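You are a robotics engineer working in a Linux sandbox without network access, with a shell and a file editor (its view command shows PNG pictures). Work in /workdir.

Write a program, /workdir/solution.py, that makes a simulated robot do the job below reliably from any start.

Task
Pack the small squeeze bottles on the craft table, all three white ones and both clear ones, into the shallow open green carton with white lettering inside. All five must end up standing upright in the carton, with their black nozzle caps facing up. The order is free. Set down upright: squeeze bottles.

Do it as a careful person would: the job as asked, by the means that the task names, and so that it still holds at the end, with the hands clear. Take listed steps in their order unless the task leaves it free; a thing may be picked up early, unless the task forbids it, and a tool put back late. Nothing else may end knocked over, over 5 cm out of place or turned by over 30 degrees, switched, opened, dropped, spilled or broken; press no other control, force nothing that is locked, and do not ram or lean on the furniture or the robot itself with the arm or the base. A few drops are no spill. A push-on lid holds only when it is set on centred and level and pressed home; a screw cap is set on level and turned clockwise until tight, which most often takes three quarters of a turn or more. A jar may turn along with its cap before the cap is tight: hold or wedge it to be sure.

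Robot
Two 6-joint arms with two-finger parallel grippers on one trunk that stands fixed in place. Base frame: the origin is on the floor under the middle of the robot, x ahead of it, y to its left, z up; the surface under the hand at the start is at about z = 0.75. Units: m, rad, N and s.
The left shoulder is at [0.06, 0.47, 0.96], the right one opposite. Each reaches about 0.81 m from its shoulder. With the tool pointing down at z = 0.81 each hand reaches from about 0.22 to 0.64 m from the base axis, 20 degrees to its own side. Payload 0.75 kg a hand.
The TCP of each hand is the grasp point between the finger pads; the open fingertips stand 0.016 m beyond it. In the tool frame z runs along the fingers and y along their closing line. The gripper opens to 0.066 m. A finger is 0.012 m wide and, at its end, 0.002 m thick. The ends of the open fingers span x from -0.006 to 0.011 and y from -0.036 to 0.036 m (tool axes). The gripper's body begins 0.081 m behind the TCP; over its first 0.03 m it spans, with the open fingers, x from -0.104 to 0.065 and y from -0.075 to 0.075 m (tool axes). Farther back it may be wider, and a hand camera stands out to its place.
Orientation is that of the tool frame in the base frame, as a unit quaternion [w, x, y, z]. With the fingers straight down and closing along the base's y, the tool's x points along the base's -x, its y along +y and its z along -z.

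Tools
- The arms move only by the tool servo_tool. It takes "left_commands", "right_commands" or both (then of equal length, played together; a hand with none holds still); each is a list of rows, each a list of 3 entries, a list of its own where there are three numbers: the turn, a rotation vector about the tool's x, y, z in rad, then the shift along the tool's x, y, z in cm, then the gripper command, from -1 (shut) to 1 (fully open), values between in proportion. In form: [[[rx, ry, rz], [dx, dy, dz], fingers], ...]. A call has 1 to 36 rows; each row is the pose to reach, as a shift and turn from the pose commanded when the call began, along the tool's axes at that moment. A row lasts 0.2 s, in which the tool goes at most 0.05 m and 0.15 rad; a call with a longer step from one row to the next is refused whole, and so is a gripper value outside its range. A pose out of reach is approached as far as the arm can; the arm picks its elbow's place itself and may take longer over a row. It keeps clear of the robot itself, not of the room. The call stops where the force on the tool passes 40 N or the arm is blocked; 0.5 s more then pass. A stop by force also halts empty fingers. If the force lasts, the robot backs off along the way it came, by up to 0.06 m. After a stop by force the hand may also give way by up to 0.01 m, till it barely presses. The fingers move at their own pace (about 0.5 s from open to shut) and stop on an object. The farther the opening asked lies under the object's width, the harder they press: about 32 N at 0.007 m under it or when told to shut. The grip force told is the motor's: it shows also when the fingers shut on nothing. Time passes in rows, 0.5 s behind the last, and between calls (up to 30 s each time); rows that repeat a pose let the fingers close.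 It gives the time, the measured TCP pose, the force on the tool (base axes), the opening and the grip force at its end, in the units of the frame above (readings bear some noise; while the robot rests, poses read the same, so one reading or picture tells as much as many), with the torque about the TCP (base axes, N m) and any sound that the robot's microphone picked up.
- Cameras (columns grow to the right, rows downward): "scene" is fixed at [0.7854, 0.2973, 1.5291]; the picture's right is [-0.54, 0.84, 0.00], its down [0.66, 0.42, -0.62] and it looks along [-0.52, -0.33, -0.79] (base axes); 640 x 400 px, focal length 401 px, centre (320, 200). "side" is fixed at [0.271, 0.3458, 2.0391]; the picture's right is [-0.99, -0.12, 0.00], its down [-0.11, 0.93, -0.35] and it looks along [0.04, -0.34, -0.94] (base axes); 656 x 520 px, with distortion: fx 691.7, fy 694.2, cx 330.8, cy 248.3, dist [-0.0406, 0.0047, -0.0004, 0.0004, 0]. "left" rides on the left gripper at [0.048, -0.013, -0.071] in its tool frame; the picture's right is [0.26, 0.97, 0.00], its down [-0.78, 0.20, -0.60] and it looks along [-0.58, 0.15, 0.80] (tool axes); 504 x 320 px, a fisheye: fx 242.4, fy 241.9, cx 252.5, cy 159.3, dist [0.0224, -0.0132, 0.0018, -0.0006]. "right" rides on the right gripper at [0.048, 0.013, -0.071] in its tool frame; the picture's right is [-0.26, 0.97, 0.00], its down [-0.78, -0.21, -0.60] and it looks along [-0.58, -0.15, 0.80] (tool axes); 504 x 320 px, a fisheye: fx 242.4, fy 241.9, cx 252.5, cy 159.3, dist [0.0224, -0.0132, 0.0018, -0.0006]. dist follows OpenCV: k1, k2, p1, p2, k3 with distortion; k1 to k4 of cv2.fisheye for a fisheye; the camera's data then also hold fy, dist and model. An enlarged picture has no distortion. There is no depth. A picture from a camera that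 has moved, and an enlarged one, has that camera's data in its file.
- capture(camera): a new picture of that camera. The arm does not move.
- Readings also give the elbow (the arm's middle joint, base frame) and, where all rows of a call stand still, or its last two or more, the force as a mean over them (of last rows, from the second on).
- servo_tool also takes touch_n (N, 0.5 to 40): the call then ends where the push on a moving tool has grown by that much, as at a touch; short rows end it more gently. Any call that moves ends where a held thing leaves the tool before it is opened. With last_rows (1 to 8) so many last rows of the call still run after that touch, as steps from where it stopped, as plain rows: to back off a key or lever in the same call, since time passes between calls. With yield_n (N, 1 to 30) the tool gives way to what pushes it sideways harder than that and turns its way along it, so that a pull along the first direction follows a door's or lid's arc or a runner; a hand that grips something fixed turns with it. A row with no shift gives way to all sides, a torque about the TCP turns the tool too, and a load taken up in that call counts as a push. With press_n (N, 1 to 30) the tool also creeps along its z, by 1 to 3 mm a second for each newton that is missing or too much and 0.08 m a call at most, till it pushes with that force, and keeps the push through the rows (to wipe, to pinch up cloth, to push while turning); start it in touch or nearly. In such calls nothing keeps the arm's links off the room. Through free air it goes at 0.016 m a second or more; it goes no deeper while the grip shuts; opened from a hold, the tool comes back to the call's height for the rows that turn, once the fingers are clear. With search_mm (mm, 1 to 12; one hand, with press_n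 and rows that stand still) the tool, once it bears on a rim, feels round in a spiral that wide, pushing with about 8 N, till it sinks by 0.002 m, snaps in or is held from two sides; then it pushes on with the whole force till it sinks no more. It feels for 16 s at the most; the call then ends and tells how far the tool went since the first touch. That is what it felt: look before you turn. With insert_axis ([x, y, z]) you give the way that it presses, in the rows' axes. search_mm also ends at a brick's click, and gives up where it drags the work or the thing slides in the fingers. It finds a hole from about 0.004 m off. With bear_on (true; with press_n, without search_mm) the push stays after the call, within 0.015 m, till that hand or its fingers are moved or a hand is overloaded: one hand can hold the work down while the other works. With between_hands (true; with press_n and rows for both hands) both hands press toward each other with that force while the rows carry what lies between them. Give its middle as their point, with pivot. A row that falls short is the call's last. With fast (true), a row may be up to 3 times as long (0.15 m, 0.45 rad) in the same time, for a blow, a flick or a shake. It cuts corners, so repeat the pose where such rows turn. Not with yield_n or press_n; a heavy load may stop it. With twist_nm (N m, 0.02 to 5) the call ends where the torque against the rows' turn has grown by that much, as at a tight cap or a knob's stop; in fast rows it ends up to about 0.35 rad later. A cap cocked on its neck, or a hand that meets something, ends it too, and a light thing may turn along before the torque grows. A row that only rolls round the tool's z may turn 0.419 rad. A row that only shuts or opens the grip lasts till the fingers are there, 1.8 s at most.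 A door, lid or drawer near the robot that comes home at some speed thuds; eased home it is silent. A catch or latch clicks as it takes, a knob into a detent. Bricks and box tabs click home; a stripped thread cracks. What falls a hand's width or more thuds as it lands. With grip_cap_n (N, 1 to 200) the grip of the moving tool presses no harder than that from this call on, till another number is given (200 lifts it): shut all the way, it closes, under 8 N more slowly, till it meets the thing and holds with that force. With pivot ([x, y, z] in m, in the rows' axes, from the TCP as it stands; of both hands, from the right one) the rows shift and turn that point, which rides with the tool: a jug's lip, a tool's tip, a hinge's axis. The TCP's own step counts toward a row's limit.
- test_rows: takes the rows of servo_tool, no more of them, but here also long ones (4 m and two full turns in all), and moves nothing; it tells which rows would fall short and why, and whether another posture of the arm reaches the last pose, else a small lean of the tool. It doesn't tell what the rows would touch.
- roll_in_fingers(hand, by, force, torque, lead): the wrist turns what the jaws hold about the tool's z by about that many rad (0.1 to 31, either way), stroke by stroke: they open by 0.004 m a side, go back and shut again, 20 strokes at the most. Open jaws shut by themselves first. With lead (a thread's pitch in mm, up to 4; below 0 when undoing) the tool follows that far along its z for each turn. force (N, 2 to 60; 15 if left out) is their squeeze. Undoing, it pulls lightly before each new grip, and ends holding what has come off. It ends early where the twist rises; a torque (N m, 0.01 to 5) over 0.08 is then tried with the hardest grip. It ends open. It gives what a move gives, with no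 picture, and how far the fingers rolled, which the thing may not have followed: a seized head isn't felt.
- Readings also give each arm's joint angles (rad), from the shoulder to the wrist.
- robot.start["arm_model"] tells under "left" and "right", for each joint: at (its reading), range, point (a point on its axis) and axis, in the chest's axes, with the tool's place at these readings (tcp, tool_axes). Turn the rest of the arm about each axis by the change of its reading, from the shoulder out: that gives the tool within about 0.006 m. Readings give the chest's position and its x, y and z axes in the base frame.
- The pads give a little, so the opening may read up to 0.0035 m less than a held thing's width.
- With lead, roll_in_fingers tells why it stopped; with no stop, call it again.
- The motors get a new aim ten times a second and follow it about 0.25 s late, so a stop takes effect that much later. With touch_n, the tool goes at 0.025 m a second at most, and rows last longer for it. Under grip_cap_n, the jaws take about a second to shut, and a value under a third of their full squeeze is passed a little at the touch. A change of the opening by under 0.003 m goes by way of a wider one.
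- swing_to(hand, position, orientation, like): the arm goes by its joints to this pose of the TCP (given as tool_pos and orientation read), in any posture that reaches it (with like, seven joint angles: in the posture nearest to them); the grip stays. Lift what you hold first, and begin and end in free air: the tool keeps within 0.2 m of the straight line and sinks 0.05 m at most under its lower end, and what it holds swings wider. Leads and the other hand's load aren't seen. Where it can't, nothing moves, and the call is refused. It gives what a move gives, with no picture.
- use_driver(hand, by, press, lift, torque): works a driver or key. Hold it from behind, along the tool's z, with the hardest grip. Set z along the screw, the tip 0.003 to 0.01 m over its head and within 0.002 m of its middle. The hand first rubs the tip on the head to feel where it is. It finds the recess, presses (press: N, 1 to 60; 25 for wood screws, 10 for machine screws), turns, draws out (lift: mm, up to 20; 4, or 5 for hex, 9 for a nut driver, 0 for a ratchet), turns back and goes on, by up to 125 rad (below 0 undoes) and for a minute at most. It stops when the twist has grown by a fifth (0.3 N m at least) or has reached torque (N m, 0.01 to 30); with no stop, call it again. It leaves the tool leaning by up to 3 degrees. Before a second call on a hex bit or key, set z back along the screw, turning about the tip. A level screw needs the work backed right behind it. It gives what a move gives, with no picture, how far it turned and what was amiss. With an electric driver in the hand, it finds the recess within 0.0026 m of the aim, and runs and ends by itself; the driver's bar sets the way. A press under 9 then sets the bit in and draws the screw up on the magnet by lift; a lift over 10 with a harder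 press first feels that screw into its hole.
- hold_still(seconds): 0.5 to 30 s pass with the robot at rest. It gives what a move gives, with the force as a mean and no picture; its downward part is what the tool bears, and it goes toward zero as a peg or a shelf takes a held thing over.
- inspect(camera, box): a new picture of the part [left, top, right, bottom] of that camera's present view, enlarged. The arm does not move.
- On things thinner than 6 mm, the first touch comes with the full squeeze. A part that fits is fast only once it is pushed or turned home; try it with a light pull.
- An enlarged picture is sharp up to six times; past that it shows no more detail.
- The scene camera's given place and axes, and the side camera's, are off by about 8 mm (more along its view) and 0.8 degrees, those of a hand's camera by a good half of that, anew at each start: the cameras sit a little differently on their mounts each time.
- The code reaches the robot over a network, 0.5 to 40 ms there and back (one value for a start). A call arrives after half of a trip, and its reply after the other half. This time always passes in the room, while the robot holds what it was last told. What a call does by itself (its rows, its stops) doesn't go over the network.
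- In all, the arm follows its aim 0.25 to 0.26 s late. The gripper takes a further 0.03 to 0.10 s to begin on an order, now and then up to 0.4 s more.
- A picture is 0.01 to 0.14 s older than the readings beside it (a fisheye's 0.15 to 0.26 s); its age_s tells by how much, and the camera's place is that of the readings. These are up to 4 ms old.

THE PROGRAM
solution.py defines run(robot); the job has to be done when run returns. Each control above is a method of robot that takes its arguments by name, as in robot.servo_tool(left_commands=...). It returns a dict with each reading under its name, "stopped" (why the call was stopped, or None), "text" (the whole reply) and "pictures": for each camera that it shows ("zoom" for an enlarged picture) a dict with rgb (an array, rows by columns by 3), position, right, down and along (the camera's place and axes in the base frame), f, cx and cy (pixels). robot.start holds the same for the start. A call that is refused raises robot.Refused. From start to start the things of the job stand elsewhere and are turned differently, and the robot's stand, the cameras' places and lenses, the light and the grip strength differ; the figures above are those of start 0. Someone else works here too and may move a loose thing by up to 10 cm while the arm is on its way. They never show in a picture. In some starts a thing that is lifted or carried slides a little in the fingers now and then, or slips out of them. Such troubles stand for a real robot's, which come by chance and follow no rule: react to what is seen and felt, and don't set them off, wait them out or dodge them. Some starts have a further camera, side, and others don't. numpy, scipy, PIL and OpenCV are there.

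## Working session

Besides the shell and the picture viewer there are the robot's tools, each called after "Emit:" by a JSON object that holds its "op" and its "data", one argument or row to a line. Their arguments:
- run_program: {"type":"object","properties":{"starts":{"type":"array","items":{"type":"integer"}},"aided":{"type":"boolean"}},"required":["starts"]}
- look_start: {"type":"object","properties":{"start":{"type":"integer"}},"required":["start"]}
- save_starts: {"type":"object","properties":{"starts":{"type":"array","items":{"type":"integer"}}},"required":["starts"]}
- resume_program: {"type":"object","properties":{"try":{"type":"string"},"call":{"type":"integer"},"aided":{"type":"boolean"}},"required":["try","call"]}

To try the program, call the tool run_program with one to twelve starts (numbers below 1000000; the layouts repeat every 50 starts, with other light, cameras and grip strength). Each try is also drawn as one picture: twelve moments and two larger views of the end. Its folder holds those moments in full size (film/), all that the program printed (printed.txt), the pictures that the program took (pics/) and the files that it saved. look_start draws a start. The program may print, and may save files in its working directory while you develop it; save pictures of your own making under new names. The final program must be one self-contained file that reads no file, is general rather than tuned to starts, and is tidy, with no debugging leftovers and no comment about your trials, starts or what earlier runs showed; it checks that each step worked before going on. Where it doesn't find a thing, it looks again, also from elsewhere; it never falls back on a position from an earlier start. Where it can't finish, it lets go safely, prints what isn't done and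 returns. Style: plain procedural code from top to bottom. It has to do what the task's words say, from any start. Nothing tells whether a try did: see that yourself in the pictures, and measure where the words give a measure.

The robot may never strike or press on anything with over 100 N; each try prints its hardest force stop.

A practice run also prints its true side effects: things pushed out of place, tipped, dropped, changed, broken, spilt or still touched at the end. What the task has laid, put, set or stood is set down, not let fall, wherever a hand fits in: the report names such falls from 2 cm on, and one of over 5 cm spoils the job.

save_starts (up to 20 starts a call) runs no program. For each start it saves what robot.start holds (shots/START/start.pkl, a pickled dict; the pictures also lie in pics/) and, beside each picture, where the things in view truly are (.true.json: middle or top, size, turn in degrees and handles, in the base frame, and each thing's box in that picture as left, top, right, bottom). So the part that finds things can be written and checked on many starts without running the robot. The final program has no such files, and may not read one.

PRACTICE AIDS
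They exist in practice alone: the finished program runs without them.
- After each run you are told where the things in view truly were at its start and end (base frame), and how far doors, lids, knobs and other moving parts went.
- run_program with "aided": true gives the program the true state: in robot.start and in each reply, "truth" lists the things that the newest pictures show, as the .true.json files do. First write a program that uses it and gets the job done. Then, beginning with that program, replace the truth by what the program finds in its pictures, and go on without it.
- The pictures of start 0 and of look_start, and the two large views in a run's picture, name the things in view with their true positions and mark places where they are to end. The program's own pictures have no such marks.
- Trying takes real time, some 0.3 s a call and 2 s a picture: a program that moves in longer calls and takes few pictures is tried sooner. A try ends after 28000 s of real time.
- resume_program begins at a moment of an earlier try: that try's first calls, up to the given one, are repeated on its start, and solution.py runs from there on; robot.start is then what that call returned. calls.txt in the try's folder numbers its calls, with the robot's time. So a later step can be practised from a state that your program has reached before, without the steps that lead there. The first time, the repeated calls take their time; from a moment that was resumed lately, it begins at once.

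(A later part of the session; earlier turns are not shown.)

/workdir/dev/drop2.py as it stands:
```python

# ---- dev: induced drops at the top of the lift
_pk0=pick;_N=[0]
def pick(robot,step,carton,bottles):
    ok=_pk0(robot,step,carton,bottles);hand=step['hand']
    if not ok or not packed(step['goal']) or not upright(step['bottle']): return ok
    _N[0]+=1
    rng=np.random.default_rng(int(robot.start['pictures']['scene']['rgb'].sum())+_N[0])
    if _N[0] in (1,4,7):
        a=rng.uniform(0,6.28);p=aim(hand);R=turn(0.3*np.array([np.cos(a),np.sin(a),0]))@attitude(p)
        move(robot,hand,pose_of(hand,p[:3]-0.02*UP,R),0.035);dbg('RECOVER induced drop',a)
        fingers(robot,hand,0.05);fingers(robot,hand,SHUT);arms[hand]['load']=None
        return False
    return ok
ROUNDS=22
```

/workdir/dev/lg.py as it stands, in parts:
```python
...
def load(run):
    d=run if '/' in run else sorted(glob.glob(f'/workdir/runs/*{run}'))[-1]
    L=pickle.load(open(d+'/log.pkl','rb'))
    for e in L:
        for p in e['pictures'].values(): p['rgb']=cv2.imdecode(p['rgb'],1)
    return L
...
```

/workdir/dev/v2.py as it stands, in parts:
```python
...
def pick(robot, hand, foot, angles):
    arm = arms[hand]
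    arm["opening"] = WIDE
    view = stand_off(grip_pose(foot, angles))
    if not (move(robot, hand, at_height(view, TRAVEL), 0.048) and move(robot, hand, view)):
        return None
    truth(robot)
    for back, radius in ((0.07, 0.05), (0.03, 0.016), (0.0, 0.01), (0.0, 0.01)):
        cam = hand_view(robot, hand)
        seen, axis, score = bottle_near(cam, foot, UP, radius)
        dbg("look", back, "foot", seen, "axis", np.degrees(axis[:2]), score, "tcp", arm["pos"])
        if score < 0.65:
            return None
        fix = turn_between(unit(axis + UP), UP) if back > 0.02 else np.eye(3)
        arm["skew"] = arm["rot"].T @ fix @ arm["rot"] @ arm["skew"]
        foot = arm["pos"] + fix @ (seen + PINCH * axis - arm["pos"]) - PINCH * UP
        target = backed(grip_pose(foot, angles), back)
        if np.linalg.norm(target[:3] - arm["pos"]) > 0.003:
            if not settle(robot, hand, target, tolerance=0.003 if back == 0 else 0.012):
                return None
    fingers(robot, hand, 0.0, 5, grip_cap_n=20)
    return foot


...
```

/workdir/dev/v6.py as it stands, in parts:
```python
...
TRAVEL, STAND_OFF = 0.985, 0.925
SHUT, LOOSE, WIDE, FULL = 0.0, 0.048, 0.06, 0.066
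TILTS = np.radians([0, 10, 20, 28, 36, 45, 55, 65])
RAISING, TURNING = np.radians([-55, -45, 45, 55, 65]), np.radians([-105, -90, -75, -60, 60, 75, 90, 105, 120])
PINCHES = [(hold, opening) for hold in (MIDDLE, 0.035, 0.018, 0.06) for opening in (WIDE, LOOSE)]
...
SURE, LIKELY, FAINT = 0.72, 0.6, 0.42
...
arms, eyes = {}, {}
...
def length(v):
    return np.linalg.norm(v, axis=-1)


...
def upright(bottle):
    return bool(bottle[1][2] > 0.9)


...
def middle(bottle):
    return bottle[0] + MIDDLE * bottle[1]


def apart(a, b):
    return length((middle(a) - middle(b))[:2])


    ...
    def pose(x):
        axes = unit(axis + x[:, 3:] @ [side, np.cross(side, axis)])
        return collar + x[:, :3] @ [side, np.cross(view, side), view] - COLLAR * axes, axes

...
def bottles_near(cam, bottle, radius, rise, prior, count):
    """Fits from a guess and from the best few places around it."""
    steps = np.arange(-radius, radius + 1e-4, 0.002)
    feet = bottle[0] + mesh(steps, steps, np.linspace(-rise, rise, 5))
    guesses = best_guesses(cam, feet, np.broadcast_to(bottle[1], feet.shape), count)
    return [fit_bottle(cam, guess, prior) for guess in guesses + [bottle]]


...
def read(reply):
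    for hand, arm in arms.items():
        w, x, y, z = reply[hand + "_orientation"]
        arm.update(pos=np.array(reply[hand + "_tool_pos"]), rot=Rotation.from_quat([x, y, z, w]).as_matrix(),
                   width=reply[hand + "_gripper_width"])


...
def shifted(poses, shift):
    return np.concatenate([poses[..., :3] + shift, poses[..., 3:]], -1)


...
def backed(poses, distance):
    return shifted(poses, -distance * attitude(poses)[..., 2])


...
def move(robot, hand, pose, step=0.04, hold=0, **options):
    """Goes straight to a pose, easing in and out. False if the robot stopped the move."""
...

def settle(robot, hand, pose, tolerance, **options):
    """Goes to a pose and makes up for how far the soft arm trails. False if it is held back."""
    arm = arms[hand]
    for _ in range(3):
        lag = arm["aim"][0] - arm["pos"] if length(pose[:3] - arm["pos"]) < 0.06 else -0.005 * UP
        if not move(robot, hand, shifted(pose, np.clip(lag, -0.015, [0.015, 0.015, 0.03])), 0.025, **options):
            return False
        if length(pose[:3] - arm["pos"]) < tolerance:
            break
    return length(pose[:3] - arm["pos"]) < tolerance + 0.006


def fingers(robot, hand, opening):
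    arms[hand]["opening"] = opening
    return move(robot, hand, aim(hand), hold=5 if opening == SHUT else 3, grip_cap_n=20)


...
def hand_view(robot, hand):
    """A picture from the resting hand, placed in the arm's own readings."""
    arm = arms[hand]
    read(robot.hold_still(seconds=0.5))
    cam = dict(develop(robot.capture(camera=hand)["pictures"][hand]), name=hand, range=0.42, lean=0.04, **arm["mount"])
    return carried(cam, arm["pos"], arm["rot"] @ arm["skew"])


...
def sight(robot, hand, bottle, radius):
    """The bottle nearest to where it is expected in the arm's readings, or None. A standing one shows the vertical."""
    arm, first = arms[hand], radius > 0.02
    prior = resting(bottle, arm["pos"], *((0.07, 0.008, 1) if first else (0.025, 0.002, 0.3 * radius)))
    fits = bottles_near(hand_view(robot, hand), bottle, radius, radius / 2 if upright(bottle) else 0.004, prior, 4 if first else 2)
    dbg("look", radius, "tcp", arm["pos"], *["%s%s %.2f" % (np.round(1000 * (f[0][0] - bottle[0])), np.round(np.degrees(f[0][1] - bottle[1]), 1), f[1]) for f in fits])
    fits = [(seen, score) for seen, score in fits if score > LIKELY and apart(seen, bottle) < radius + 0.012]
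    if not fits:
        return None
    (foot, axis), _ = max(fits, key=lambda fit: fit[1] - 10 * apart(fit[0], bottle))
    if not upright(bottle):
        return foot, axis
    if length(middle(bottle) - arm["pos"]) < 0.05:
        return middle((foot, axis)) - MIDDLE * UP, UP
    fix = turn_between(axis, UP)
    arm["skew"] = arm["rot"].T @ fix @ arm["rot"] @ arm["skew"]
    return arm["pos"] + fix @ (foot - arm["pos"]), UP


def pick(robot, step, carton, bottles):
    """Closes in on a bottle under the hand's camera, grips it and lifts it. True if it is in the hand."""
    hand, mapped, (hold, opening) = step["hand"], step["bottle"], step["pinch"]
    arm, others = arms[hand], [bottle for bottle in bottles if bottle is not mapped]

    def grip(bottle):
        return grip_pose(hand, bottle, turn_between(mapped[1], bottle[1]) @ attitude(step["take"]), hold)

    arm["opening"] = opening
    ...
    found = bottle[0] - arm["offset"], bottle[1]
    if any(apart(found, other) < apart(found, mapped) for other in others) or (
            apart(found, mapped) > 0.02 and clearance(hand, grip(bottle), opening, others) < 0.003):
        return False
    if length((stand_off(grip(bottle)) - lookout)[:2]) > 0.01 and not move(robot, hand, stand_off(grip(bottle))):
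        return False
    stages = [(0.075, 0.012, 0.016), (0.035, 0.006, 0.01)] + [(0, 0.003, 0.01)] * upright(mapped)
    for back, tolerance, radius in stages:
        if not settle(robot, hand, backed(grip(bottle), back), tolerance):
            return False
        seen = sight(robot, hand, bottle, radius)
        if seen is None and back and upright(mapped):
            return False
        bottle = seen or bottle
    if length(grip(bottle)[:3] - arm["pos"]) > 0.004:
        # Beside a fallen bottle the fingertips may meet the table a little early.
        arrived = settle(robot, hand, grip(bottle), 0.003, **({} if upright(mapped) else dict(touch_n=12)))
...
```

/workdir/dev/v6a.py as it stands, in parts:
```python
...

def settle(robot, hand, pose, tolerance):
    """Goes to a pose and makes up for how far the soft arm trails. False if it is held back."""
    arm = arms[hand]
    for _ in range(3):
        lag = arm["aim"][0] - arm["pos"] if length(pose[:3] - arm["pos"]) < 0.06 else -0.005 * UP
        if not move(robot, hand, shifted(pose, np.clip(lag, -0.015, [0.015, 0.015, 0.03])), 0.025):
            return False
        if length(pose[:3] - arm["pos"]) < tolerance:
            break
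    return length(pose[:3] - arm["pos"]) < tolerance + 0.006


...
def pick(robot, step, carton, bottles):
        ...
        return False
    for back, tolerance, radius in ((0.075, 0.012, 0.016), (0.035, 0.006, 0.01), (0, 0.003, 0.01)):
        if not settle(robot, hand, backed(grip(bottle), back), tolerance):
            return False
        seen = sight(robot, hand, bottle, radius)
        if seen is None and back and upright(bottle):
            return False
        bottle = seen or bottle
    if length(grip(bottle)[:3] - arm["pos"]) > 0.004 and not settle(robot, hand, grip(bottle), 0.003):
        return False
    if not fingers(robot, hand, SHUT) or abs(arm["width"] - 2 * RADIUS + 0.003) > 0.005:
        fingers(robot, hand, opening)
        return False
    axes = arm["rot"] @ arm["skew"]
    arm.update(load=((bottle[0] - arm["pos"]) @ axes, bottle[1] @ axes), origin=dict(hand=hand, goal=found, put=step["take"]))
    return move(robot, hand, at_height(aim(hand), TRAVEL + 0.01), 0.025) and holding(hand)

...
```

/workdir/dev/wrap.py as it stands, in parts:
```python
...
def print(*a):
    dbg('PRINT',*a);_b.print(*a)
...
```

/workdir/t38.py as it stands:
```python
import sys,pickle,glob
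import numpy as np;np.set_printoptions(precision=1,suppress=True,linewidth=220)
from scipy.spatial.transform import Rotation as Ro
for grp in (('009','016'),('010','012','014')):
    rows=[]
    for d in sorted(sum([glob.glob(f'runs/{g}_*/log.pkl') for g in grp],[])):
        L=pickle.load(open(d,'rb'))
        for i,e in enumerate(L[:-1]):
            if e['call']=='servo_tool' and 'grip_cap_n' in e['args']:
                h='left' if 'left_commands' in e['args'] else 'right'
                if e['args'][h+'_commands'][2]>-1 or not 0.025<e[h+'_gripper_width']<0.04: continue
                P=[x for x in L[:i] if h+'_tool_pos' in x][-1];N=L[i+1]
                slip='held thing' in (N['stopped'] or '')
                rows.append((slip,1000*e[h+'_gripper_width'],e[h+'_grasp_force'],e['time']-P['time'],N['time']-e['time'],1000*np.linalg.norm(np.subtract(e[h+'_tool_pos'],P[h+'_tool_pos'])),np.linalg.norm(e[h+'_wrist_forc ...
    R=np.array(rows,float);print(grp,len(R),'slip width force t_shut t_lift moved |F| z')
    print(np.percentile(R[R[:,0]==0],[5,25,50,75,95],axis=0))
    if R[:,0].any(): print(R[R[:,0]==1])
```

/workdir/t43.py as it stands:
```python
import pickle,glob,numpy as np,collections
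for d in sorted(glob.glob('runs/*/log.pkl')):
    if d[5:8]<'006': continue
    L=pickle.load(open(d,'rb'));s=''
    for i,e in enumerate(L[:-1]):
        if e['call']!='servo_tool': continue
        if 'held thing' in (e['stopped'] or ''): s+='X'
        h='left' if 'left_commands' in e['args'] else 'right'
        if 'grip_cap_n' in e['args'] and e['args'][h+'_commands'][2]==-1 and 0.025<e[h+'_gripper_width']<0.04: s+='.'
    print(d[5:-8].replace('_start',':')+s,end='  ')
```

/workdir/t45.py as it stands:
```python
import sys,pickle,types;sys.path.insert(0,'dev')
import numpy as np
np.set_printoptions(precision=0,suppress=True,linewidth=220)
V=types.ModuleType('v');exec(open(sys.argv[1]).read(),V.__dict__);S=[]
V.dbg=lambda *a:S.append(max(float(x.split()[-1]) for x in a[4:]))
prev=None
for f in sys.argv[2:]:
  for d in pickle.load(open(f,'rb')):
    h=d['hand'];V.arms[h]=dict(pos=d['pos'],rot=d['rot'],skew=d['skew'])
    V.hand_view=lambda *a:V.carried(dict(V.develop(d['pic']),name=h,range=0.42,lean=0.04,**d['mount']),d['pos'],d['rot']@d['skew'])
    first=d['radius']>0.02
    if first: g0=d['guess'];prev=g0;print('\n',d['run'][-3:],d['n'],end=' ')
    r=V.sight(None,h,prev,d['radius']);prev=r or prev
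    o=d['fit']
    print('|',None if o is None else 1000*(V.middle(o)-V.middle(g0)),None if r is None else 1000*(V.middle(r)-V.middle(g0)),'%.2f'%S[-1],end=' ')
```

```bash
cd /workdir; cat > /tmp/ed7.py <<'E'
s=open('dev/v6a.py').read()
def rep(a,b,n=1):
    global s
    assert s.count(a)==n,(s.count(a),a)
    s=s.replace(a,b)
def cut(a,b,new):
    global s
    i=s.index(a);j=s.index(b,i);s=s[:i]+new+s[j:]
rep('''    fits = bottles_near(hand_view(robot, hand), bottle, radius''','''    cam = hand_view(robot, hand)
    fits = bottles_near(cam, bottle, radius''')
rep('''    (foot, axis), _ = max(fits, key=lambda fit: fit[1] - 10 * apart(fit[0], bottle))
    if not upright(bottle):
        return foot, axis
''','''    (foot, axis), score = max(fits, key=lambda fit: fit[1] - 10 * apart(fit[0], bottle))
    if not upright(bottle):
        # A weak fit tells the direction, but not the distance.
        ray = middle((foot, axis)) - cam["position"]
        return foot + (score < SURE) * ray * ((middle(bottle) - cam["position"])[2] / ray[2] - 1), axis
''')
rep('''        if not move(robot, hand, shifted(pose, np.clip(lag, -0.015, [0.015, 0.015, 0.03])), 0.025):
''','''        if not move(robot, hand, shifted(pose, np.clip(lag, -0.015, [0.015, 0.015, 0.03])), 0.025, **options):
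''')
rep('''def settle(robot, hand, pose, tolerance):''','''def settle(robot, hand, pose, tolerance, **options):''')
rep('''def pick(robot, step''','''def close_in(robot, hand, pose, tolerance, near_table):
    """Like settle. Near the table it goes by touch, and fingertips that meet it a little early are there too."""
    if not near_table:
        return settle(robot, hand, pose, tolerance)
    return settle(robot, hand, pose, tolerance, touch_n=12) or length(pose[:3] - arms[hand]["pos"]) < 0.014


def pick(robot, step''')
rep('''        if not settle(robot, hand, backed(grip(bottle), back), tolerance):''','''        if not close_in(robot, hand, backed(grip(bottle), back), tolerance, not (back or upright(bottle))):''')
rep('''and not settle(robot, hand, grip(bottle), 0.003):''','''and not close_in(robot, hand, grip(bottle), 0.003, not upright(bottle)):''')
rep('''hold=5 if opening == SHUT else 3, grip_cap_n=20)''','''hold=5 if opening == SHUT else 3, grip_cap_n=SQUEEZE)''')
rep('''SHUT, LOOSE, WIDE, FULL = 0.0, 0.048, 0.06, 0.066
''','''SHUT, LOOSE, WIDE, FULL = 0.0, 0.048, 0.06, 0.066
SQUEEZE = 35
''')
open('dev/v6.py','w').write(s)
E
python3 /tmp/ed7.py; python3 t45.py dev/v6.py p0.pkl; sed -i 's/_N\[0\] in (1,4,7)/_N[0] in (2,5)/; s/turn(0.3\*/turn(0.45*/' dev/drop2.py; cat dev/v6.py dev/wrap.py dev/drop2.py > solution.py; grep -n "grip_cap\|_grasp_force" runs/00[2-5]*/solution.py | cut -c1-160 | head
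```

```text
 559 284 | [-3.  6. -6.] [0. 1. 0.] 0.62 | None None 0.44 | None None 0.17 
 559 307 | [-10.  12. -16.] [-0. -1.  0.] 0.62 | None None 0.09 | None None 0.06 
 559 332 | [-2.  2. -1.] [-2.  2. -1.] 0.87 | None None 0.16 | None None 0.18 
 559 359 | [-3.  2. -2.] [-3.  2. -2.] 0.87 | None None 0.17 | None None 0.18 | None None 0.19 
 559 387 | [ -5.   8. -10.] [ 1. -0.  0.] 0.61 | None None 0.10 | None None 0.16 
 559 412 | [-2.  2. -1.] [-2.  2. -1.] 0.86 | None None 0.18 | None None 0.17 | None None 0.19 
 550 311 | [ -2. -22. -27.] [ -2. -22. -27.] 0.96 | [ -9. -23. -21.] [ -9. -23. -21.] 0.91 | [-10. -23. -18.] [-10. -23. -18.] 0.92 | [-12. -23. -17.] [-12. -23. -17.] 0.80 
 553 235 | [ 3.  4. -6.] [ 3.  4. -6.] 0.86 | [ 3.  1. -4.] [ 3.  1. -4.] 0.87 | [ 2. -1. -3.] [ 2. -1. -3.] 0.88 | [ 2. -1. -3.] [ 2. -1. -3.] 0.88 runs/002_start0/solution.py:23:    print(h,'t',r['time'],'cmd',np.array(p),'err mm',1000*(q-p),'deg',np.degrees(Rot.from_matrix(Q@R.T).as_rotvec()),'F',r[h+'_wr
runs/003_start16/solution.py:23:    print(h,'t',r['time'],'cmd',np.array(p),'err mm',1000*(q-p),'deg',np.degrees(Rot.from_matrix(Q@R.T).as_rotvec()),'F',r[h+'_w
runs/003_start8/solution.py:23:    print(h,'t',r['time'],'cmd',np.array(p),'err mm',1000*(q-p),'deg',np.degrees(Rot.from_matrix(Q@R.T).as_rotvec()),'F',r[h+'_wr
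runs/004_start0/solution.py:175:                   width=reply[hand + "_gripper_width"], grip=reply[hand + "_grasp_force"],
runs/004_start0/solution.py:382:    fingers(robot, hand, 0.0, 6, grip_cap_n=20)
runs/005_start0/solution.py:23:    print(h,'t',r['time'],'cmd',np.array(p),'err mm',1000*(q-p),'deg',np.degrees(Rot.from_matrix(Q@R.T).as_rotvec()),'F',r[h+'_wr
```

```bash
cd /workdir; cat dev/v6.py dev/wrap.py > solution.py; python3 -c "import ast;ast.parse(open('solution.py').read())"
```

```text
(no output)
```

Emit:
{"op": "run_program", "data": {
  "starts": [553,562,566,200,500,516],
  "aided": true
}}

```text
start 553: the program ran to its end; ended at 309 s after 234 calls; force stops 0; side effects: none; picture: runs/018_start553/film.png
truly, at the start (base frame, m): white squeeze bottle middle [0.314, -0.059, 0.794], turned -83.0 degrees; green paint carton middle [0.49, -0.033, 0.768], turned 178.0 degrees; clear squeeze bottle middle [0.481, 0.219, 0.794], turned -179.0 degrees; white squeeze bottle middle [0.312, -0.284, 0.794], turned 129.0 degrees; white squeeze bottle middle [0.304, 0.168, 0.794], turned -176.0 degrees; clear squeeze bottle middle [0.238, -0.14, 0.794], turned 118.0 degrees; nozzle cap middle [0.304, 0.168, 0.85], turned -176.0 degrees; nozzle cap middle [0.238, -0.14, 0.85], turned 118.0 degrees; nozzle cap middle [0.314, -0.059, 0.85], turned -83.0 degrees; nozzle cap middle [0.312, -0.284, 0.85], turned 129.0 degrees; nozzle cap middle [0.481, 0.219, 0.85], turned -179.0 degrees; spare palette middle [0.505, -0.265, 0.756], turned 180.0 degrees; dial middle [0.45, -0.42, 0.798], turned to 0.0 degrees (shut 0.0, open 355.0); work card middle [0.48, 0.32, 0.75], turned -90.0 degrees; kitchen timer middle [0.45, -0.42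, 0.767], turned -90.0 degrees; bottle cap middle [0.623, -0.414, 0.945], turned 170.0 degrees
truly, at the end (base frame, m): white squeeze bottle middle [0.492, -0.064, 0.818], turned -82.0 degrees; green paint carton middle [0.491, -0.033, 0.768], turned 179.0 degrees; clear squeeze bottle middle [0.517, -0.002, 0.818], turned 119.0 degrees; white squeeze bottle middle [0.56, -0.066, 0.818], turned 55.0 degrees; white squeeze bottle middle [0.426, -0.004, 0.818], turned 122.0 degrees; clear squeeze bottle middle [0.424, -0.062, 0.818], turned 129.0 degrees; stoneware jar middle [0.455, -0.57, 0.802], turned 180.0 degrees; hair dryer plug middle [0.475, 0.55, 0.802], turned 0.0 degrees; used round brush middle [0.209, -1.051, 0.841], turned -180.0 degrees
truly, parts that move: dial turns from 0 (shut) to 355 (open) degrees: 0 at the start, 0 to 0 on the way, 0 at the end; dryer switch slides from 0 (shut) to 12 (open) mm: -0 at the start, -0 to -0 on the way, -0 at the end
All 5 bottles stand upright in the carton.

start 562: the program ran to its end; ended at 408 s after 273 calls; force stops 0; side effects: none; picture: runs/018_start562/film.png
truly, at the start (base frame, m): white squeeze bottle middle [0.412, -0.259, 0.794], turned -143.0 degrees; green paint carton middle [0.496, -0.069, 0.768], turned -33.0 degrees; clear squeeze bottle middle [0.544, 0.175, 0.794], turned -27.0 degrees; white squeeze bottle middle [0.385, -0.334, 0.794], turned -121.0 degrees; white squeeze bottle middle [0.242, 0.142, 0.794], turned -8.0 degrees; clear squeeze bottle middle [0.282, -0.169, 0.794], turned -145.0 degrees; nozzle cap middle [0.385, -0.334, 0.85], turned -121.0 degrees; nozzle cap middle [0.412, -0.259, 0.85], turned -143.0 degrees; nozzle cap middle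 [0.242, 0.142, 0.85], turned -8.0 degrees; bottle cap middle [0.673, -0.464, 0.945], turned 170.0 degrees; dial middle [0.5, -0.47, 0.798], turned to 0.0 degrees (shut 0.0, open 355.0); kitchen timer middle [0.5, -0.47, 0.767], turned -90.0 degrees; green soda bottle middle [0.673, -0.464, 0.849], turned 170.0 degrees; spare palette middle [0.555, -0.315, 0.756], turned 180.0 degrees; nozzle cap middle [0.282, -0.169, 0.85], turned -145.0 degrees; mug lid middle [0.633, -0.626, 0.88], turned 180.0 degrees
truly, at the end (base frame, m): white squeeze bottle middle [0.537, -0.135, 0.818], turned -153.0 degrees; green paint carton middle [0.496, -0.069, 0.768], turned -33.0 degrees; clear squeeze bottle middle [0.459, -0.005, 0.818], turned -58.0 degrees; white squeeze bottle middle [0.419, -0.059, 0.818], turned -147.0 degrees; white squeeze bottle middle [0.571, -0.071, 0.818], turned -120.0 degrees; clear squeeze bottle middle [0.496, -0.067, 0.818], turned -112.0 degrees; stoneware jar middle [0.505, -0.62, 0.802], turned 180.0 degrees
truly, parts that move: dial turns from 0 (shut) to 355 (open) degrees: 0 at the start, 0 to 0 on the way, 0 at the end; dryer switch slides from 0 (shut) to 12 (open) mm: -0 at the start, -0 to -0 on the way, -0 at the end; dryer fan turns from 0 (shut) to 360 (open) degrees: -0.1 at the start, -0.1 to -0.1 on the way, -0.1 at the end
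All 5 bottles stand upright in the carton.

start 566: the program ran to its end; ended at 302 s after 231 calls; force stops 0; side effects: none; picture: runs/018_start566/film.png
truly, at the start (base frame, m): white squeeze bottle middle [0.509, -0.105, 0.794], turned -82.0 degrees; green paint carton middle [0.453, 0.056, 0.768], turned 146.0 degrees; clear squeeze bottle middle [0.369, 0.303, 0.794], turned -30.0 degrees; white squeeze bottle middle [0.243, -0.163, 0.794], turned -55.0 degrees; white squeeze bottle middle [0.253, 0.258, 0.794], turned -166.0 degrees; clear squeeze bottle middle [0.388, -0.141, 0.794], turned -75.0 degrees; nozzle cap middle [0.388, -0.141, 0.85], turned -75.0 degrees; nozzle cap middle [0.243, -0.163, 0.85], turned -55.0 degrees; nozzle cap middle [0.509, -0.105, 0.85], turned -82.0 degrees; nozzle cap middle [0.253, 0.258, 0.85], turned -166.0 degrees; nozzle cap middle [0.369, 0.303, 0.85], turned -30.0 degrees; spare palette middle [0.505, -0.265, 0.756], turned 180.0 degrees; work card middle [0.48, 0.32, 0.75], turned -90.0 degrees; dial middle [0.45, -0.42, 0.798], turned to 0.0 degrees (shut 0.0, open 355.0); kitchen timer middle [0.45, -0.42, 0.767], turned -90.0 degrees; rubber stamp middle [0.59, 0.3, 0.786], turned -90.0 degrees
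truly, at the end (base frame, m): white squeeze bottle middle [0.494, -0.014, 0.818], turned -138.0 degrees; green paint carton middle [0.455, 0.055, 0.768], turned 146.0 degrees; clear squeeze bottle middle [0.42, 0.119, 0.818], turned -79.0 degrees; white squeeze bottle middle [0.533, 0.047, 0.818], turned 34.0 degrees; white squeeze bottle middle [0.481, 0.078, 0.818], turned 134.0 degrees; clear squeeze bottle middle [0.379, 0.067, 0.818], turned -32.0 degrees; stoneware jar middle [0.455, -0.57, 0.802], turned 180.0 degrees; hair dryer plug middle [0.475, 0.55, 0.802], turned 0.0 degrees; used round brush middle [0.209, -1.051, 0.841], turned -180.0 degrees
truly, parts that move: dial turns from 0 (shut) to 355 (open) degrees: 0 at the start, 0 to 0 on the way, 0 at the end; dryer switch slides from 0 (shut) to 12 (open) mm: -0 at the start, -0 to -0 on the way, -0 at the end
All 5 bottles stand upright in the carton.

start 200: the program ran to its end; ended at 302 s after 237 calls; force stops 0; side effects: none; picture: runs/018_start200/film.png
truly, at the start (base frame, m): white squeeze bottle middle [0.418, -0.248, 0.794], turned -172.0 degrees; green paint carton middle [0.548, 0.026, 0.768], turned 95.0 degrees; clear squeeze bottle middle [0.414, 0.125, 0.794], turned -29.0 degrees; white squeeze bottle middle [0.277, -0.226, 0.794], turned 92.0 degrees; white squeeze bottle middle [0.31, 0.067, 0.794], turned 116.0 degrees; clear squeeze bottle middle [0.42, -0.159, 0.794], turned 145.0 degrees; nozzle cap middle [0.31, 0.067, 0.85], turned 116.0 degrees; nozzle cap middle [0.418, -0.248, 0.85], turned -172.0 degrees; nozzle cap middle [0.414, 0.125, 0.85], turned -29.0 degrees; nozzle cap middle [0.42, -0.159, 0.85], turned 145.0 degrees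; dial middle [0.5, -0.47, 0.798], turned to 0.0 degrees (shut 0.0, open 355.0); nozzle cap middle [0.277, -0.226, 0.85], turned 92.0 degrees; spare palette middle [0.555, -0.315, 0.756], turned 180.0 degrees; bottle cap middle [0.673, -0.464, 0.945], turned 170.0 degrees; kitchen timer middle [0.5, -0.47, 0.767], turned -90.0 degrees; green soda bottle middle [0.673, -0.464, 0.849], turned 170.0 degrees
truly, at the end (base frame, m): white squeeze bottle middle [0.53, -0.044, 0.818], turned -112.0 degrees; green paint carton middle [0.549, 0.026, 0.768], turned 95.0 degrees; clear squeeze bottle middle [0.513, 0.088, 0.818], turned -39.0 degrees; white squeeze bottle middle [0.524, 0.027, 0.818], turned 30.0 degrees; white squeeze bottle middle [0.575, 0.093, 0.818], turned 94.0 degrees; clear squeeze bottle middle [0.59, -0.039, 0.818], turned -171.0 degrees; stoneware jar middle [0.505, -0.62, 0.802], turned -180.0 degrees
truly, parts that move: dial turns from 0 (shut) to 355 (open) degrees: 0 at the start, 0 to 0 on the way, 0 at the end; dryer switch slides from 0 (shut) to 12 (open) mm: -0 at the start, -0 to -0 on the way, -0 at the end
All 5 bottles stand upright in the carton.

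start 500: the program ran to its end; ended at 373 s after 248 calls; force stops 0; side effects: none; picture: runs/018_start500/film.png
truly, at the start (base frame, m): white squeeze bottle middle [0.418, -0.248, 0.794], turned -172.0 degrees; green paint carton middle [0.548, 0.026, 0.768], turned 95.0 degrees; clear squeeze bottle middle [0.414, 0.125, 0.794], turned -29.0 degrees; white squeeze bottle middle [0.277, -0.226, 0.794], turned 92.0 degrees; white squeeze bottle middle [0.31, 0.067, 0.794], turned 116.0 degrees; clear squeeze bottle middle [0.42, -0.159, 0.794], turned 145.0 degrees; nozzle cap middle [0.418, -0.248, 0.85], turned -172.0 degrees; nozzle cap middle [0.42, -0.159, 0.85], turned 145.0 degrees; nozzle cap middle [0.31, 0.067, 0.85], turned 116.0 degrees; nozzle cap middle [0.277, -0.226, 0.85], turned 92.0 degrees; nozzle cap middle [0.414, 0.125, 0.85], turned -29.0 degrees; spare palette middle [0.555, -0.315, 0.756], turned 180.0 degrees; dial middle [0.5, -0.47, 0.798], turned to 0.0 degrees (shut 0.0, open 355.0); work card middle [0.53, 0.27, 0.75], turned -90.0 degrees; kitchen timer middle [0.5, -0.47, 0.767], turned -90.0 degrees; bottle cap middle [0.673, -0.464, 0.945], turned 170.0 degrees
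truly, at the end (base frame, m): white squeeze bottle middle [0.59, -0.035, 0.818], turned 103.0 degrees; green paint carton middle [0.551, 0.027, 0.768], turned 95.0 degrees; clear squeeze bottle middle [0.505, 0.088, 0.818], turned -24.0 degrees; white squeeze bottle middle [0.529, 0.036, 0.818], turned 34.0 degrees; white squeeze bottle middle [0.572, 0.096, 0.818], turned 96.0 degrees; clear squeeze bottle middle [0.534, -0.041, 0.818], turned -179.0 degrees; used round brush middle [0.259, -1.101, 0.841], turned -180.0 degrees; used flat brush middle [0.255, -1.11, 0.846], turned 180.0 degrees; used filbert brush middle [0.262, -1.119, 0.836], turned 180.0 degrees; brown brush pot middle [0.28, -1.11, 0.802], turned 180.0 degrees; stoneware jar middle [0.505, -0.62, 0.802], turned 180.0 degrees; small painted cloth middle [0.585, -0.862, 0.751], its own corners [[0.725, -0.805, 0.75], [0.479, -0.753, 0.751], [0.445, -0.919, 0.75], [0.69, -0.971, 0.75]], 100% lying open; mug lid middle [0.633, -0.626, 0.88], turned 180.0 degrees; blue brush middle [0.549, -0.995, 0.753], turned 7.0 degrees
truly, parts that move: dial turns from 0 (shut) to 355 (open) degrees: 0 at the start, 0 to 0 on the way, 0 at the end; dryer switch slides from 0 (shut) to 12 (open) mm: -0 at the start, -0 to -0 on the way, -0 at the end
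All 5 bottles stand upright in the carton.

start 516: the program ran to its end; ended at 1328 s after 583 calls; force stops 0; side effects: medium/cap is still touched; medium was dropped, not set down; white squeeze bottle was let fall 9 cm into its place; picture: runs/018_start516/film.png
truly, at the start (base frame, m): white squeeze bottle middle [0.509, -0.105, 0.794], turned -82.0 degrees; green paint carton middle [0.453, 0.056, 0.768], turned 146.0 degrees; clear squeeze bottle middle [0.369, 0.303, 0.794], turned -30.0 degrees; white squeeze bottle middle [0.243, -0.163, 0.794], turned -55.0 degrees; white squeeze bottle middle [0.253, 0.258, 0.794], turned -166.0 degrees; clear squeeze bottle middle [0.388, -0.141, 0.794], turned -75.0 degrees; nozzle cap middle [0.369, 0.303, 0.85], turned -30.0 degrees; nozzle cap middle [0.253, 0.258, 0.85], turned -166.0 degrees; work card middle [0.48, 0.32, 0.75], turned -90.0 degrees; stoneware jar middle [0.455, -0.57, 0.802], turned -180.0 degrees; mug lid middle [0.583, -0.576, 0.88], turned -180.0 degrees; rubber stamp middle [0.59, 0.3, 0.786], turned -90.0 degrees; bottle cap middle [0.673, -0.623, 0.959], turned 168.0 degrees; blue ink pad middle [0.632, 0.195, 0.756], turned -90.0 degrees; nozzle cap middle [0.509, -0.105, 0.85], turned -82.0 degrees; nozzle cap middle [0.388, -0.141, 0.85], turned -75.0 degrees
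truly, at the end (base frame, m): white squeeze bottle middle [0.475, 0.003, 0.818], turned -86.0 degrees; green paint carton middle [0.453, 0.056, 0.768], turned 146.0 degrees; clear squeeze bottle middle [0.414, 0.122, 0.818], turned -79.0 degrees; white squeeze bottle middle [0.207, -0.177, 0.796], turned -58.0 degrees; white squeeze bottle middle [0.475, 0.083, 0.818], turned 136.0 degrees; clear squeeze bottle middle [0.381, 0.069, 0.818], turned -30.0 degrees; hair dryer plug middle [0.475, 0.55, 0.802], turned 0.0 degrees; used round brush middle [0.21, -1.051, 0.841], turned -180.0 degrees
truly, parts that move: dial turns from 0 (shut) to 355 (open) degrees: 0 at the start, 0 to 0 on the way, 0 at the end; dryer switch slides from 0 (shut) to 12 (open) mm: -0 at the start, -0 to -0 on the way, -0 at the end; dryer fan turns from 0 (shut) to 360 (open) degrees: -0.1 at the start, -0.1 to -0.1 on the way, -0.1 at the end
Not done: 4 of 5 bottles stand in the carton; 0 stand outside it, 0 lie on their side and 1 were not seen.
```

```bash
cd /workdir; python3 t43.py | tr -s ' ' '\n' | grep "^018" | tr '\n' ' '; echo; grep -v " move \| down \| watch " runs/018_start516/dbg.txt | sed -n '8,40p' | cut -c1-190; grep -h "FAILED\|STOPPED" runs/018_start5[056][023]/dbg.txt | cut -c1-150
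```

```text
018:200..... 018:500..... 018:516..... 018:553..... 018:562.X..... 018:566..... 
  47.8 #22 align right [ -3.3 -12.5  -4.3] [ 1.6 -1.5  2.4] 0.6559439 offset [ -3.3 -12.5  -4.3]
  56.5 #25 plan 8.92 left [ 0.249  -0.1574  0.8076 -1.8003 -0.      0.7854] [ 0.5371  0.0544  0.8318 -0.1948  0.      0.7854]
  70.8 #32 look 0.05 tcp [ 0.2696 -0.0514  0.931 ] [-17.   8.  -9.][ 1.8 -2.6 -0.1] 0.83 [-17.   7.  -9.][ 1.9 -1.8 -0.1] 0.83
  74.8 #36 look 0.016 tcp [ 0.2443 -0.112   0.8475] [ 1. -1.  4.][-0.2  0.1 -0. ] 0.91 [ 1. -1.  4.][-0.2  0.2 -0. ] 0.91 [ 1. -1.  4.][-0.1  0.2 -0. ] 0.90
  77.2 #39 look 0.01 tcp [ 0.2377 -0.1423  0.8259] [ 1. -0.  1.][-0.1 -0.5 -0. ] 0.84 [ 1. -0.  1.][-0.1 -0.6 -0. ] 0.84 [ 1. -0.  1.][-0.1 -0.5 -0. ] 0.84
  79.5 #42 look 0.01 tcp [ 0.2338 -0.1674  0.8041] [1. 0. 1.][-0.3  0.  -0. ] 0.81 [1. 0. 1.][-0.3 -0.1 -0. ] 0.82 [1. 0. 1.][-0.3  0.  -0. ] 0.81
  84.6 #44 PICK FAILED
  93.2 #48 carton scene [0.4595 0.0649 2.5575] 0.8001 side [0.4593 0.0651 2.5587] 0.7998
  93.2 #48 bottle scene [ 0.395  -0.1326  0.7498]  0.8262 0.8262
  93.2 #48 bottle scene [ 0.5162 -0.0978  0.75  ]  0.7912 0.7912
  93.2 #48 bottle scene [0.3768 0.3149 0.7499]  0.778 0.778
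  93.2 #49 bottle scene [0.2598 0.269  0.7498]  0.7035 0.7533
 271.5 #112 bottle right [ 0.2377 -0.1643  0.7542] [-0.5201 -0.0017  0.8541] 0.6735 0.6735
 287.5 #119 plan 4.77 left [0.2625 0.2697 0.8084 0.2585 0.     0.3491] [ 0.4798  0.0905  0.8325 -0.7351  0.      0.3491]
 300.4 #126 look 0.05 tcp [0.2138 0.247  0.9312] [20. -3.  7.][-2.7  0.4 -0.1] 0.86 [ 5. -8.  7.][-3.9  2.4 -0.2] -0.09
 303.8 #130 look 0.016 tcp [0.2431 0.2501 0.8818] [-3. -1.  1.][-0.5 -0.6 -0. ] 0.88 [-3. -2.  1.][-0.6 -0.5 -0. ] 0.88
 306.1 #133 look 0.01 tcp [0.2518 0.2515 0.8436] [-2. -1.  1.][-0.3 -0.2 -0. ] 0.92 [-2. -1.  0.][-0.3 -0.2 -0. ] 0.92 [-2. -1.  1.][-0.4 -0.2 -0. ] 0.92
 308.4 #136 look 0.01 tcp [0.2613 0.2554 0.8109] [-1. -1. -0.][-0.2 -0.1 -0. ] 0.86 [-1. -1. -0.][-0.2 -0.1 -0. ] 0.86 [-1. -1. -0.][-0.2 -0.1 -0. ] 0.86
 314.6 #140 held [-1.4  0.6  2.5] local [8.5 0.1 7.5] axis [-1.5 -2.1] 0.9075 w 0.0332
 318.9 #143 held [ 0.6  0.4 -0.2] local [8.9 0.3 7.3] axis [-0.1 -0.4] 0.828 w 0.0332
 325.5 #149 held [-0.2 -0.1  0.1] local [8.8 0.3 7.4] axis [-0.4  0.2] 0.8297 w 0.0332
 325.5 #149 align left [ 1.3  2.1 -1.8] [-1.  -0.6  0.4] 0.21960223 offset [-6.  -7.3 -3.9]
 325.5 #149 goal [0.4777 0.0924 0.774 ] local [ 0.    -0.033]
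 341.4 #161 carton scene [0.459  0.0648 2.5595] 0.7549 side [0.4596 0.0648 2.5551] 0.7885
 341.4 #161 bottle scene [ 0.3951 -0.1328  0.7498]  0.8292 0.8292
 341.4 #161 bottle scene [0.4825 0.092  0.7739]  0.8114 0.8114
 341.4 #161 bottle scene [ 0.5155 -0.0974  0.75  ]  0.7863 0.7863
 341.4 #161 bottle scene [0.3768 0.3148 0.7499]  0.7808 0.7808
 377.1 #168 bottle left [ 0.2378 -0.1587  0.74  ] [-0.4679 -0.2158  0.8571] 0.7169 0.7169
 539.8 #231 plan 3.938 left [0.3797 0.315  0.8083 0.0679 0.     0.1745] [ 0.4217  0.1283  0.8324 -0.7571  0.      0.1745]
 551.3 #238 look 0.05 tcp [0.3548 0.3049 0.9292] [2. 3. 5.][-0.5 -2.1 -0. ] 0.91 [3. 3. 4.][-0.5 -2.1 -0. ] 0.91
 553.8 #241 look 0.016 tcp [0.3606 0.3029 0.8834] [ 0. -2.  1.][-0.2  0.  -0. ] 0.92 [ 0. -2.  1.][-0.1  0.2 -0. ] 0.92
 556.0 #244 look 0.01 tcp [0.3685 0.3005 0.8463] [-1. -1. -0.][ 0.1  0.4 -0. ] 0.95 [-1. -1. -0.][ 0.1  0.4 -0. ] 0.95
  77.1 #42 STOPPED stopped in row 12 (right hand): the held thing left the tool; the commanded pose is now the measured one
  77.1 #42 PICK FAILED
```

View /workdir/runs/018_start516/film.png

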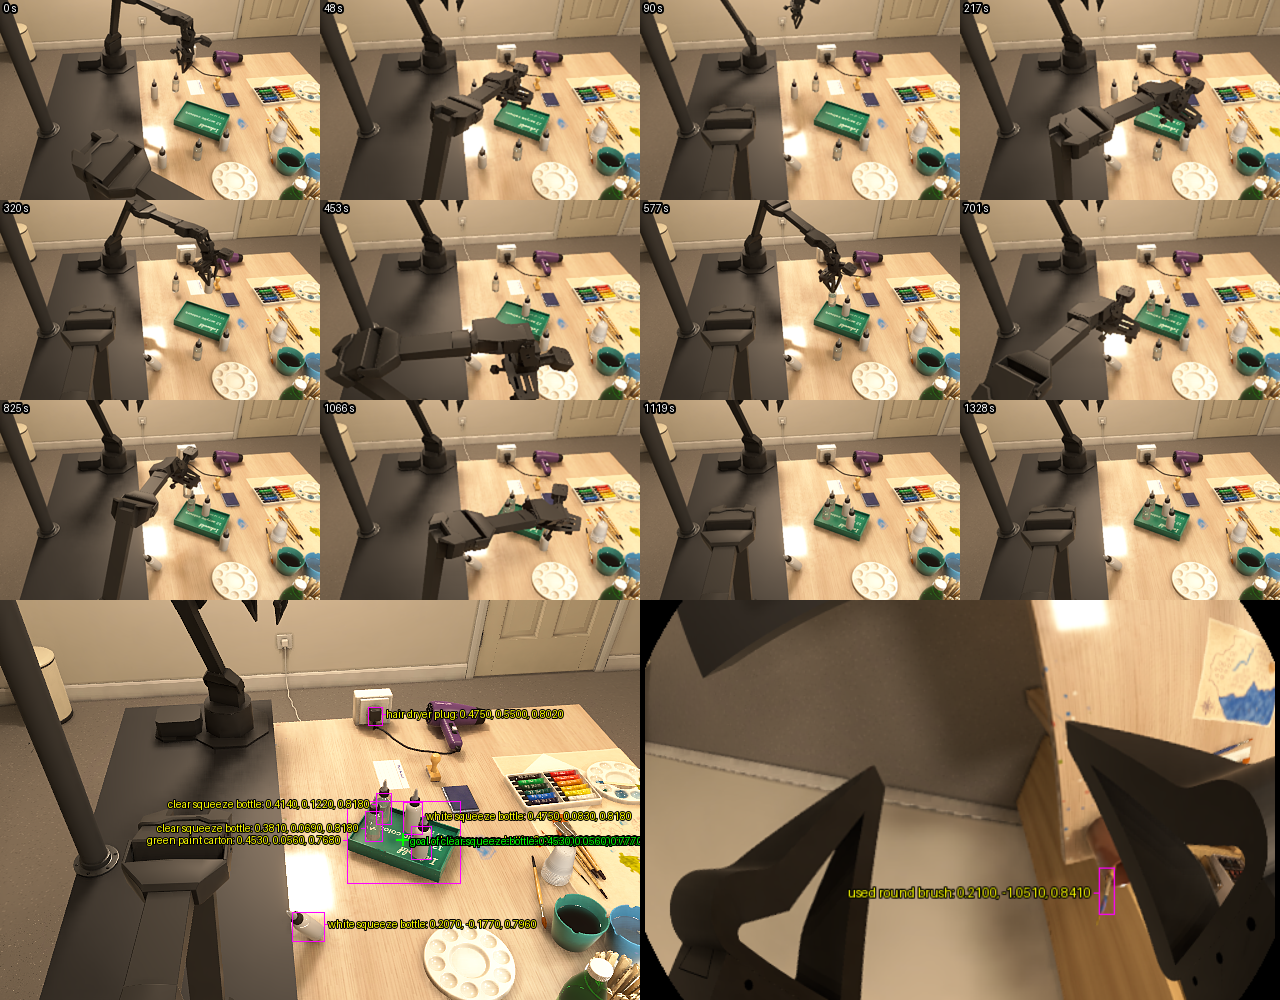

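```bash
cd /workdir; grep " #4[0-6] " runs/018_start516/dbg.txt | grep -v look | cut -c1-170; python3 - <<'E'
import pickle
L=pickle.load(open('/workdir/runs/018_start516/log.pkl','rb'))
for i in (42,43):
    e=L[i];print(i+1,e['call'],e['time'],e['left_gripper_width'],e['left_grasp_force'],e['stopped'],[l for l in e['text'].split('\n') if not l.startswith(('left','right','chest','time'))])
T=[t for e in L[44:50] for t in e.get('truth') or [] if 'white sq' in t['name'] and t['centre'][0]<0.23];print(T[:1])
E
grep " bottle " runs/018_start516/dbg.txt | grep "\] \[" | cut -c1-130; grep -h "grasp_force\|_grasp" runs/018_start516/calls.txt | head -2; python3 t38.py 2>/dev/null | head -1; python3 - <<'E'
import pickle,glob,numpy as np
for d in sorted(glob.glob('/workdir/runs/018*/log.pkl')):
    L=pickle.load(open(d,'rb'));o=[]
    for e in L:
        if 'grip_cap_n' in e['args']:
            h='left' if 'left_commands' in e['args'] else 'right'
            if e['args'][h+'_commands'][2]==-1: o.append((e[h+'_grasp_force'],round(1000*e[h+'_gripper_width'],1)))
    print(d[-16:-8],o)
E
```

```text
  78.5 #40 move left [ 0.2318 -0.1693  0.8031 -1.8003  0.      0.7854] err [2.  3.1 0.6] F [-9.0, 21.3, 5.2] w 0.0602 
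  81.7 #43 move left [ 0.2318 -0.1693  0.8031 -1.8003 -0.      0.7854] err [2.3 1.7 1. ] F [-5.2, 15.6, 5.3] w 0.0332 
  84.6 #44 move left [ 0.2318 -0.1693  0.995  -1.8003 -0.      0.7854] err [  1.    0.4 -31. ] F [-1.4, 3.9, -9.1] w 0.0052 
  84.6 #44 PICK FAILED
  90.5 #45 move left [0.2901 0.47   1.06   0.     0.     0.    ] err [-2.9 -0.5 -1. ] F [-10.8, -1.7, -10.1] w 0.0654 
  93.2 #46 move left [0.1745 0.6695 1.06   1.05   0.     0.    ] err [-1.6 -4.7 -6. ] F [-4.2, -10.3, -7.1] w 0.0654 
43 servo_tool 81.7 0.0332 33.1 None []
44 servo_tool 84.6 0.0052 33.5 None []
[{'name': 'white squeeze bottle', 'centre': [0.205, -0.176, 0.796], 'size': [0.036, 0.036, 0.088], 'yaw': -64.0, 'tilt': 28, 'foot_top_z': [0.747, 0.845]}]
 271.5 #112 bottle right [ 0.2377 -0.1643  0.7542] [-0.5201 -0.0017  0.8541] 0.6735 0.6735
 377.1 #168 bottle left [ 0.2378 -0.1587  0.74  ] [-0.4679 -0.2158  0.8571] 0.7169 0.7169
('009', '016') 60 slip width force t_shut t_lift moved |F| z
start200 [(26.1, 33.2), (25.6, 34.3), (25.9, 34.5), (25.9, 33.8), (25.0, 34.0)]
start500 [(24.8, 32.6), (24.8, 33.9), (25.0, 34.1), (25.1, 32.6), (24.9, 33.1)]
start516 [(33.1, 33.2), (33.0, 33.2), (33.1, 33.0), (33.0, 33.0), (33.4, 33.1)]
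start553 [(32.3, 33.3), (33.1, 34.1), (33.4, 33.3), (32.7, 33.5), (33.3, 33.5)]
start562 [(32.9, 34.3), (32.9, 33.2), (32.8, 34.0), (33.1, 33.9), (32.5, 33.2), (33.0, 32.9)]
start566 [(22.3, 32.7), (22.4, 33.2), (22.7, 33.0), (23.0, 32.9), (22.6, 34.1)]
```

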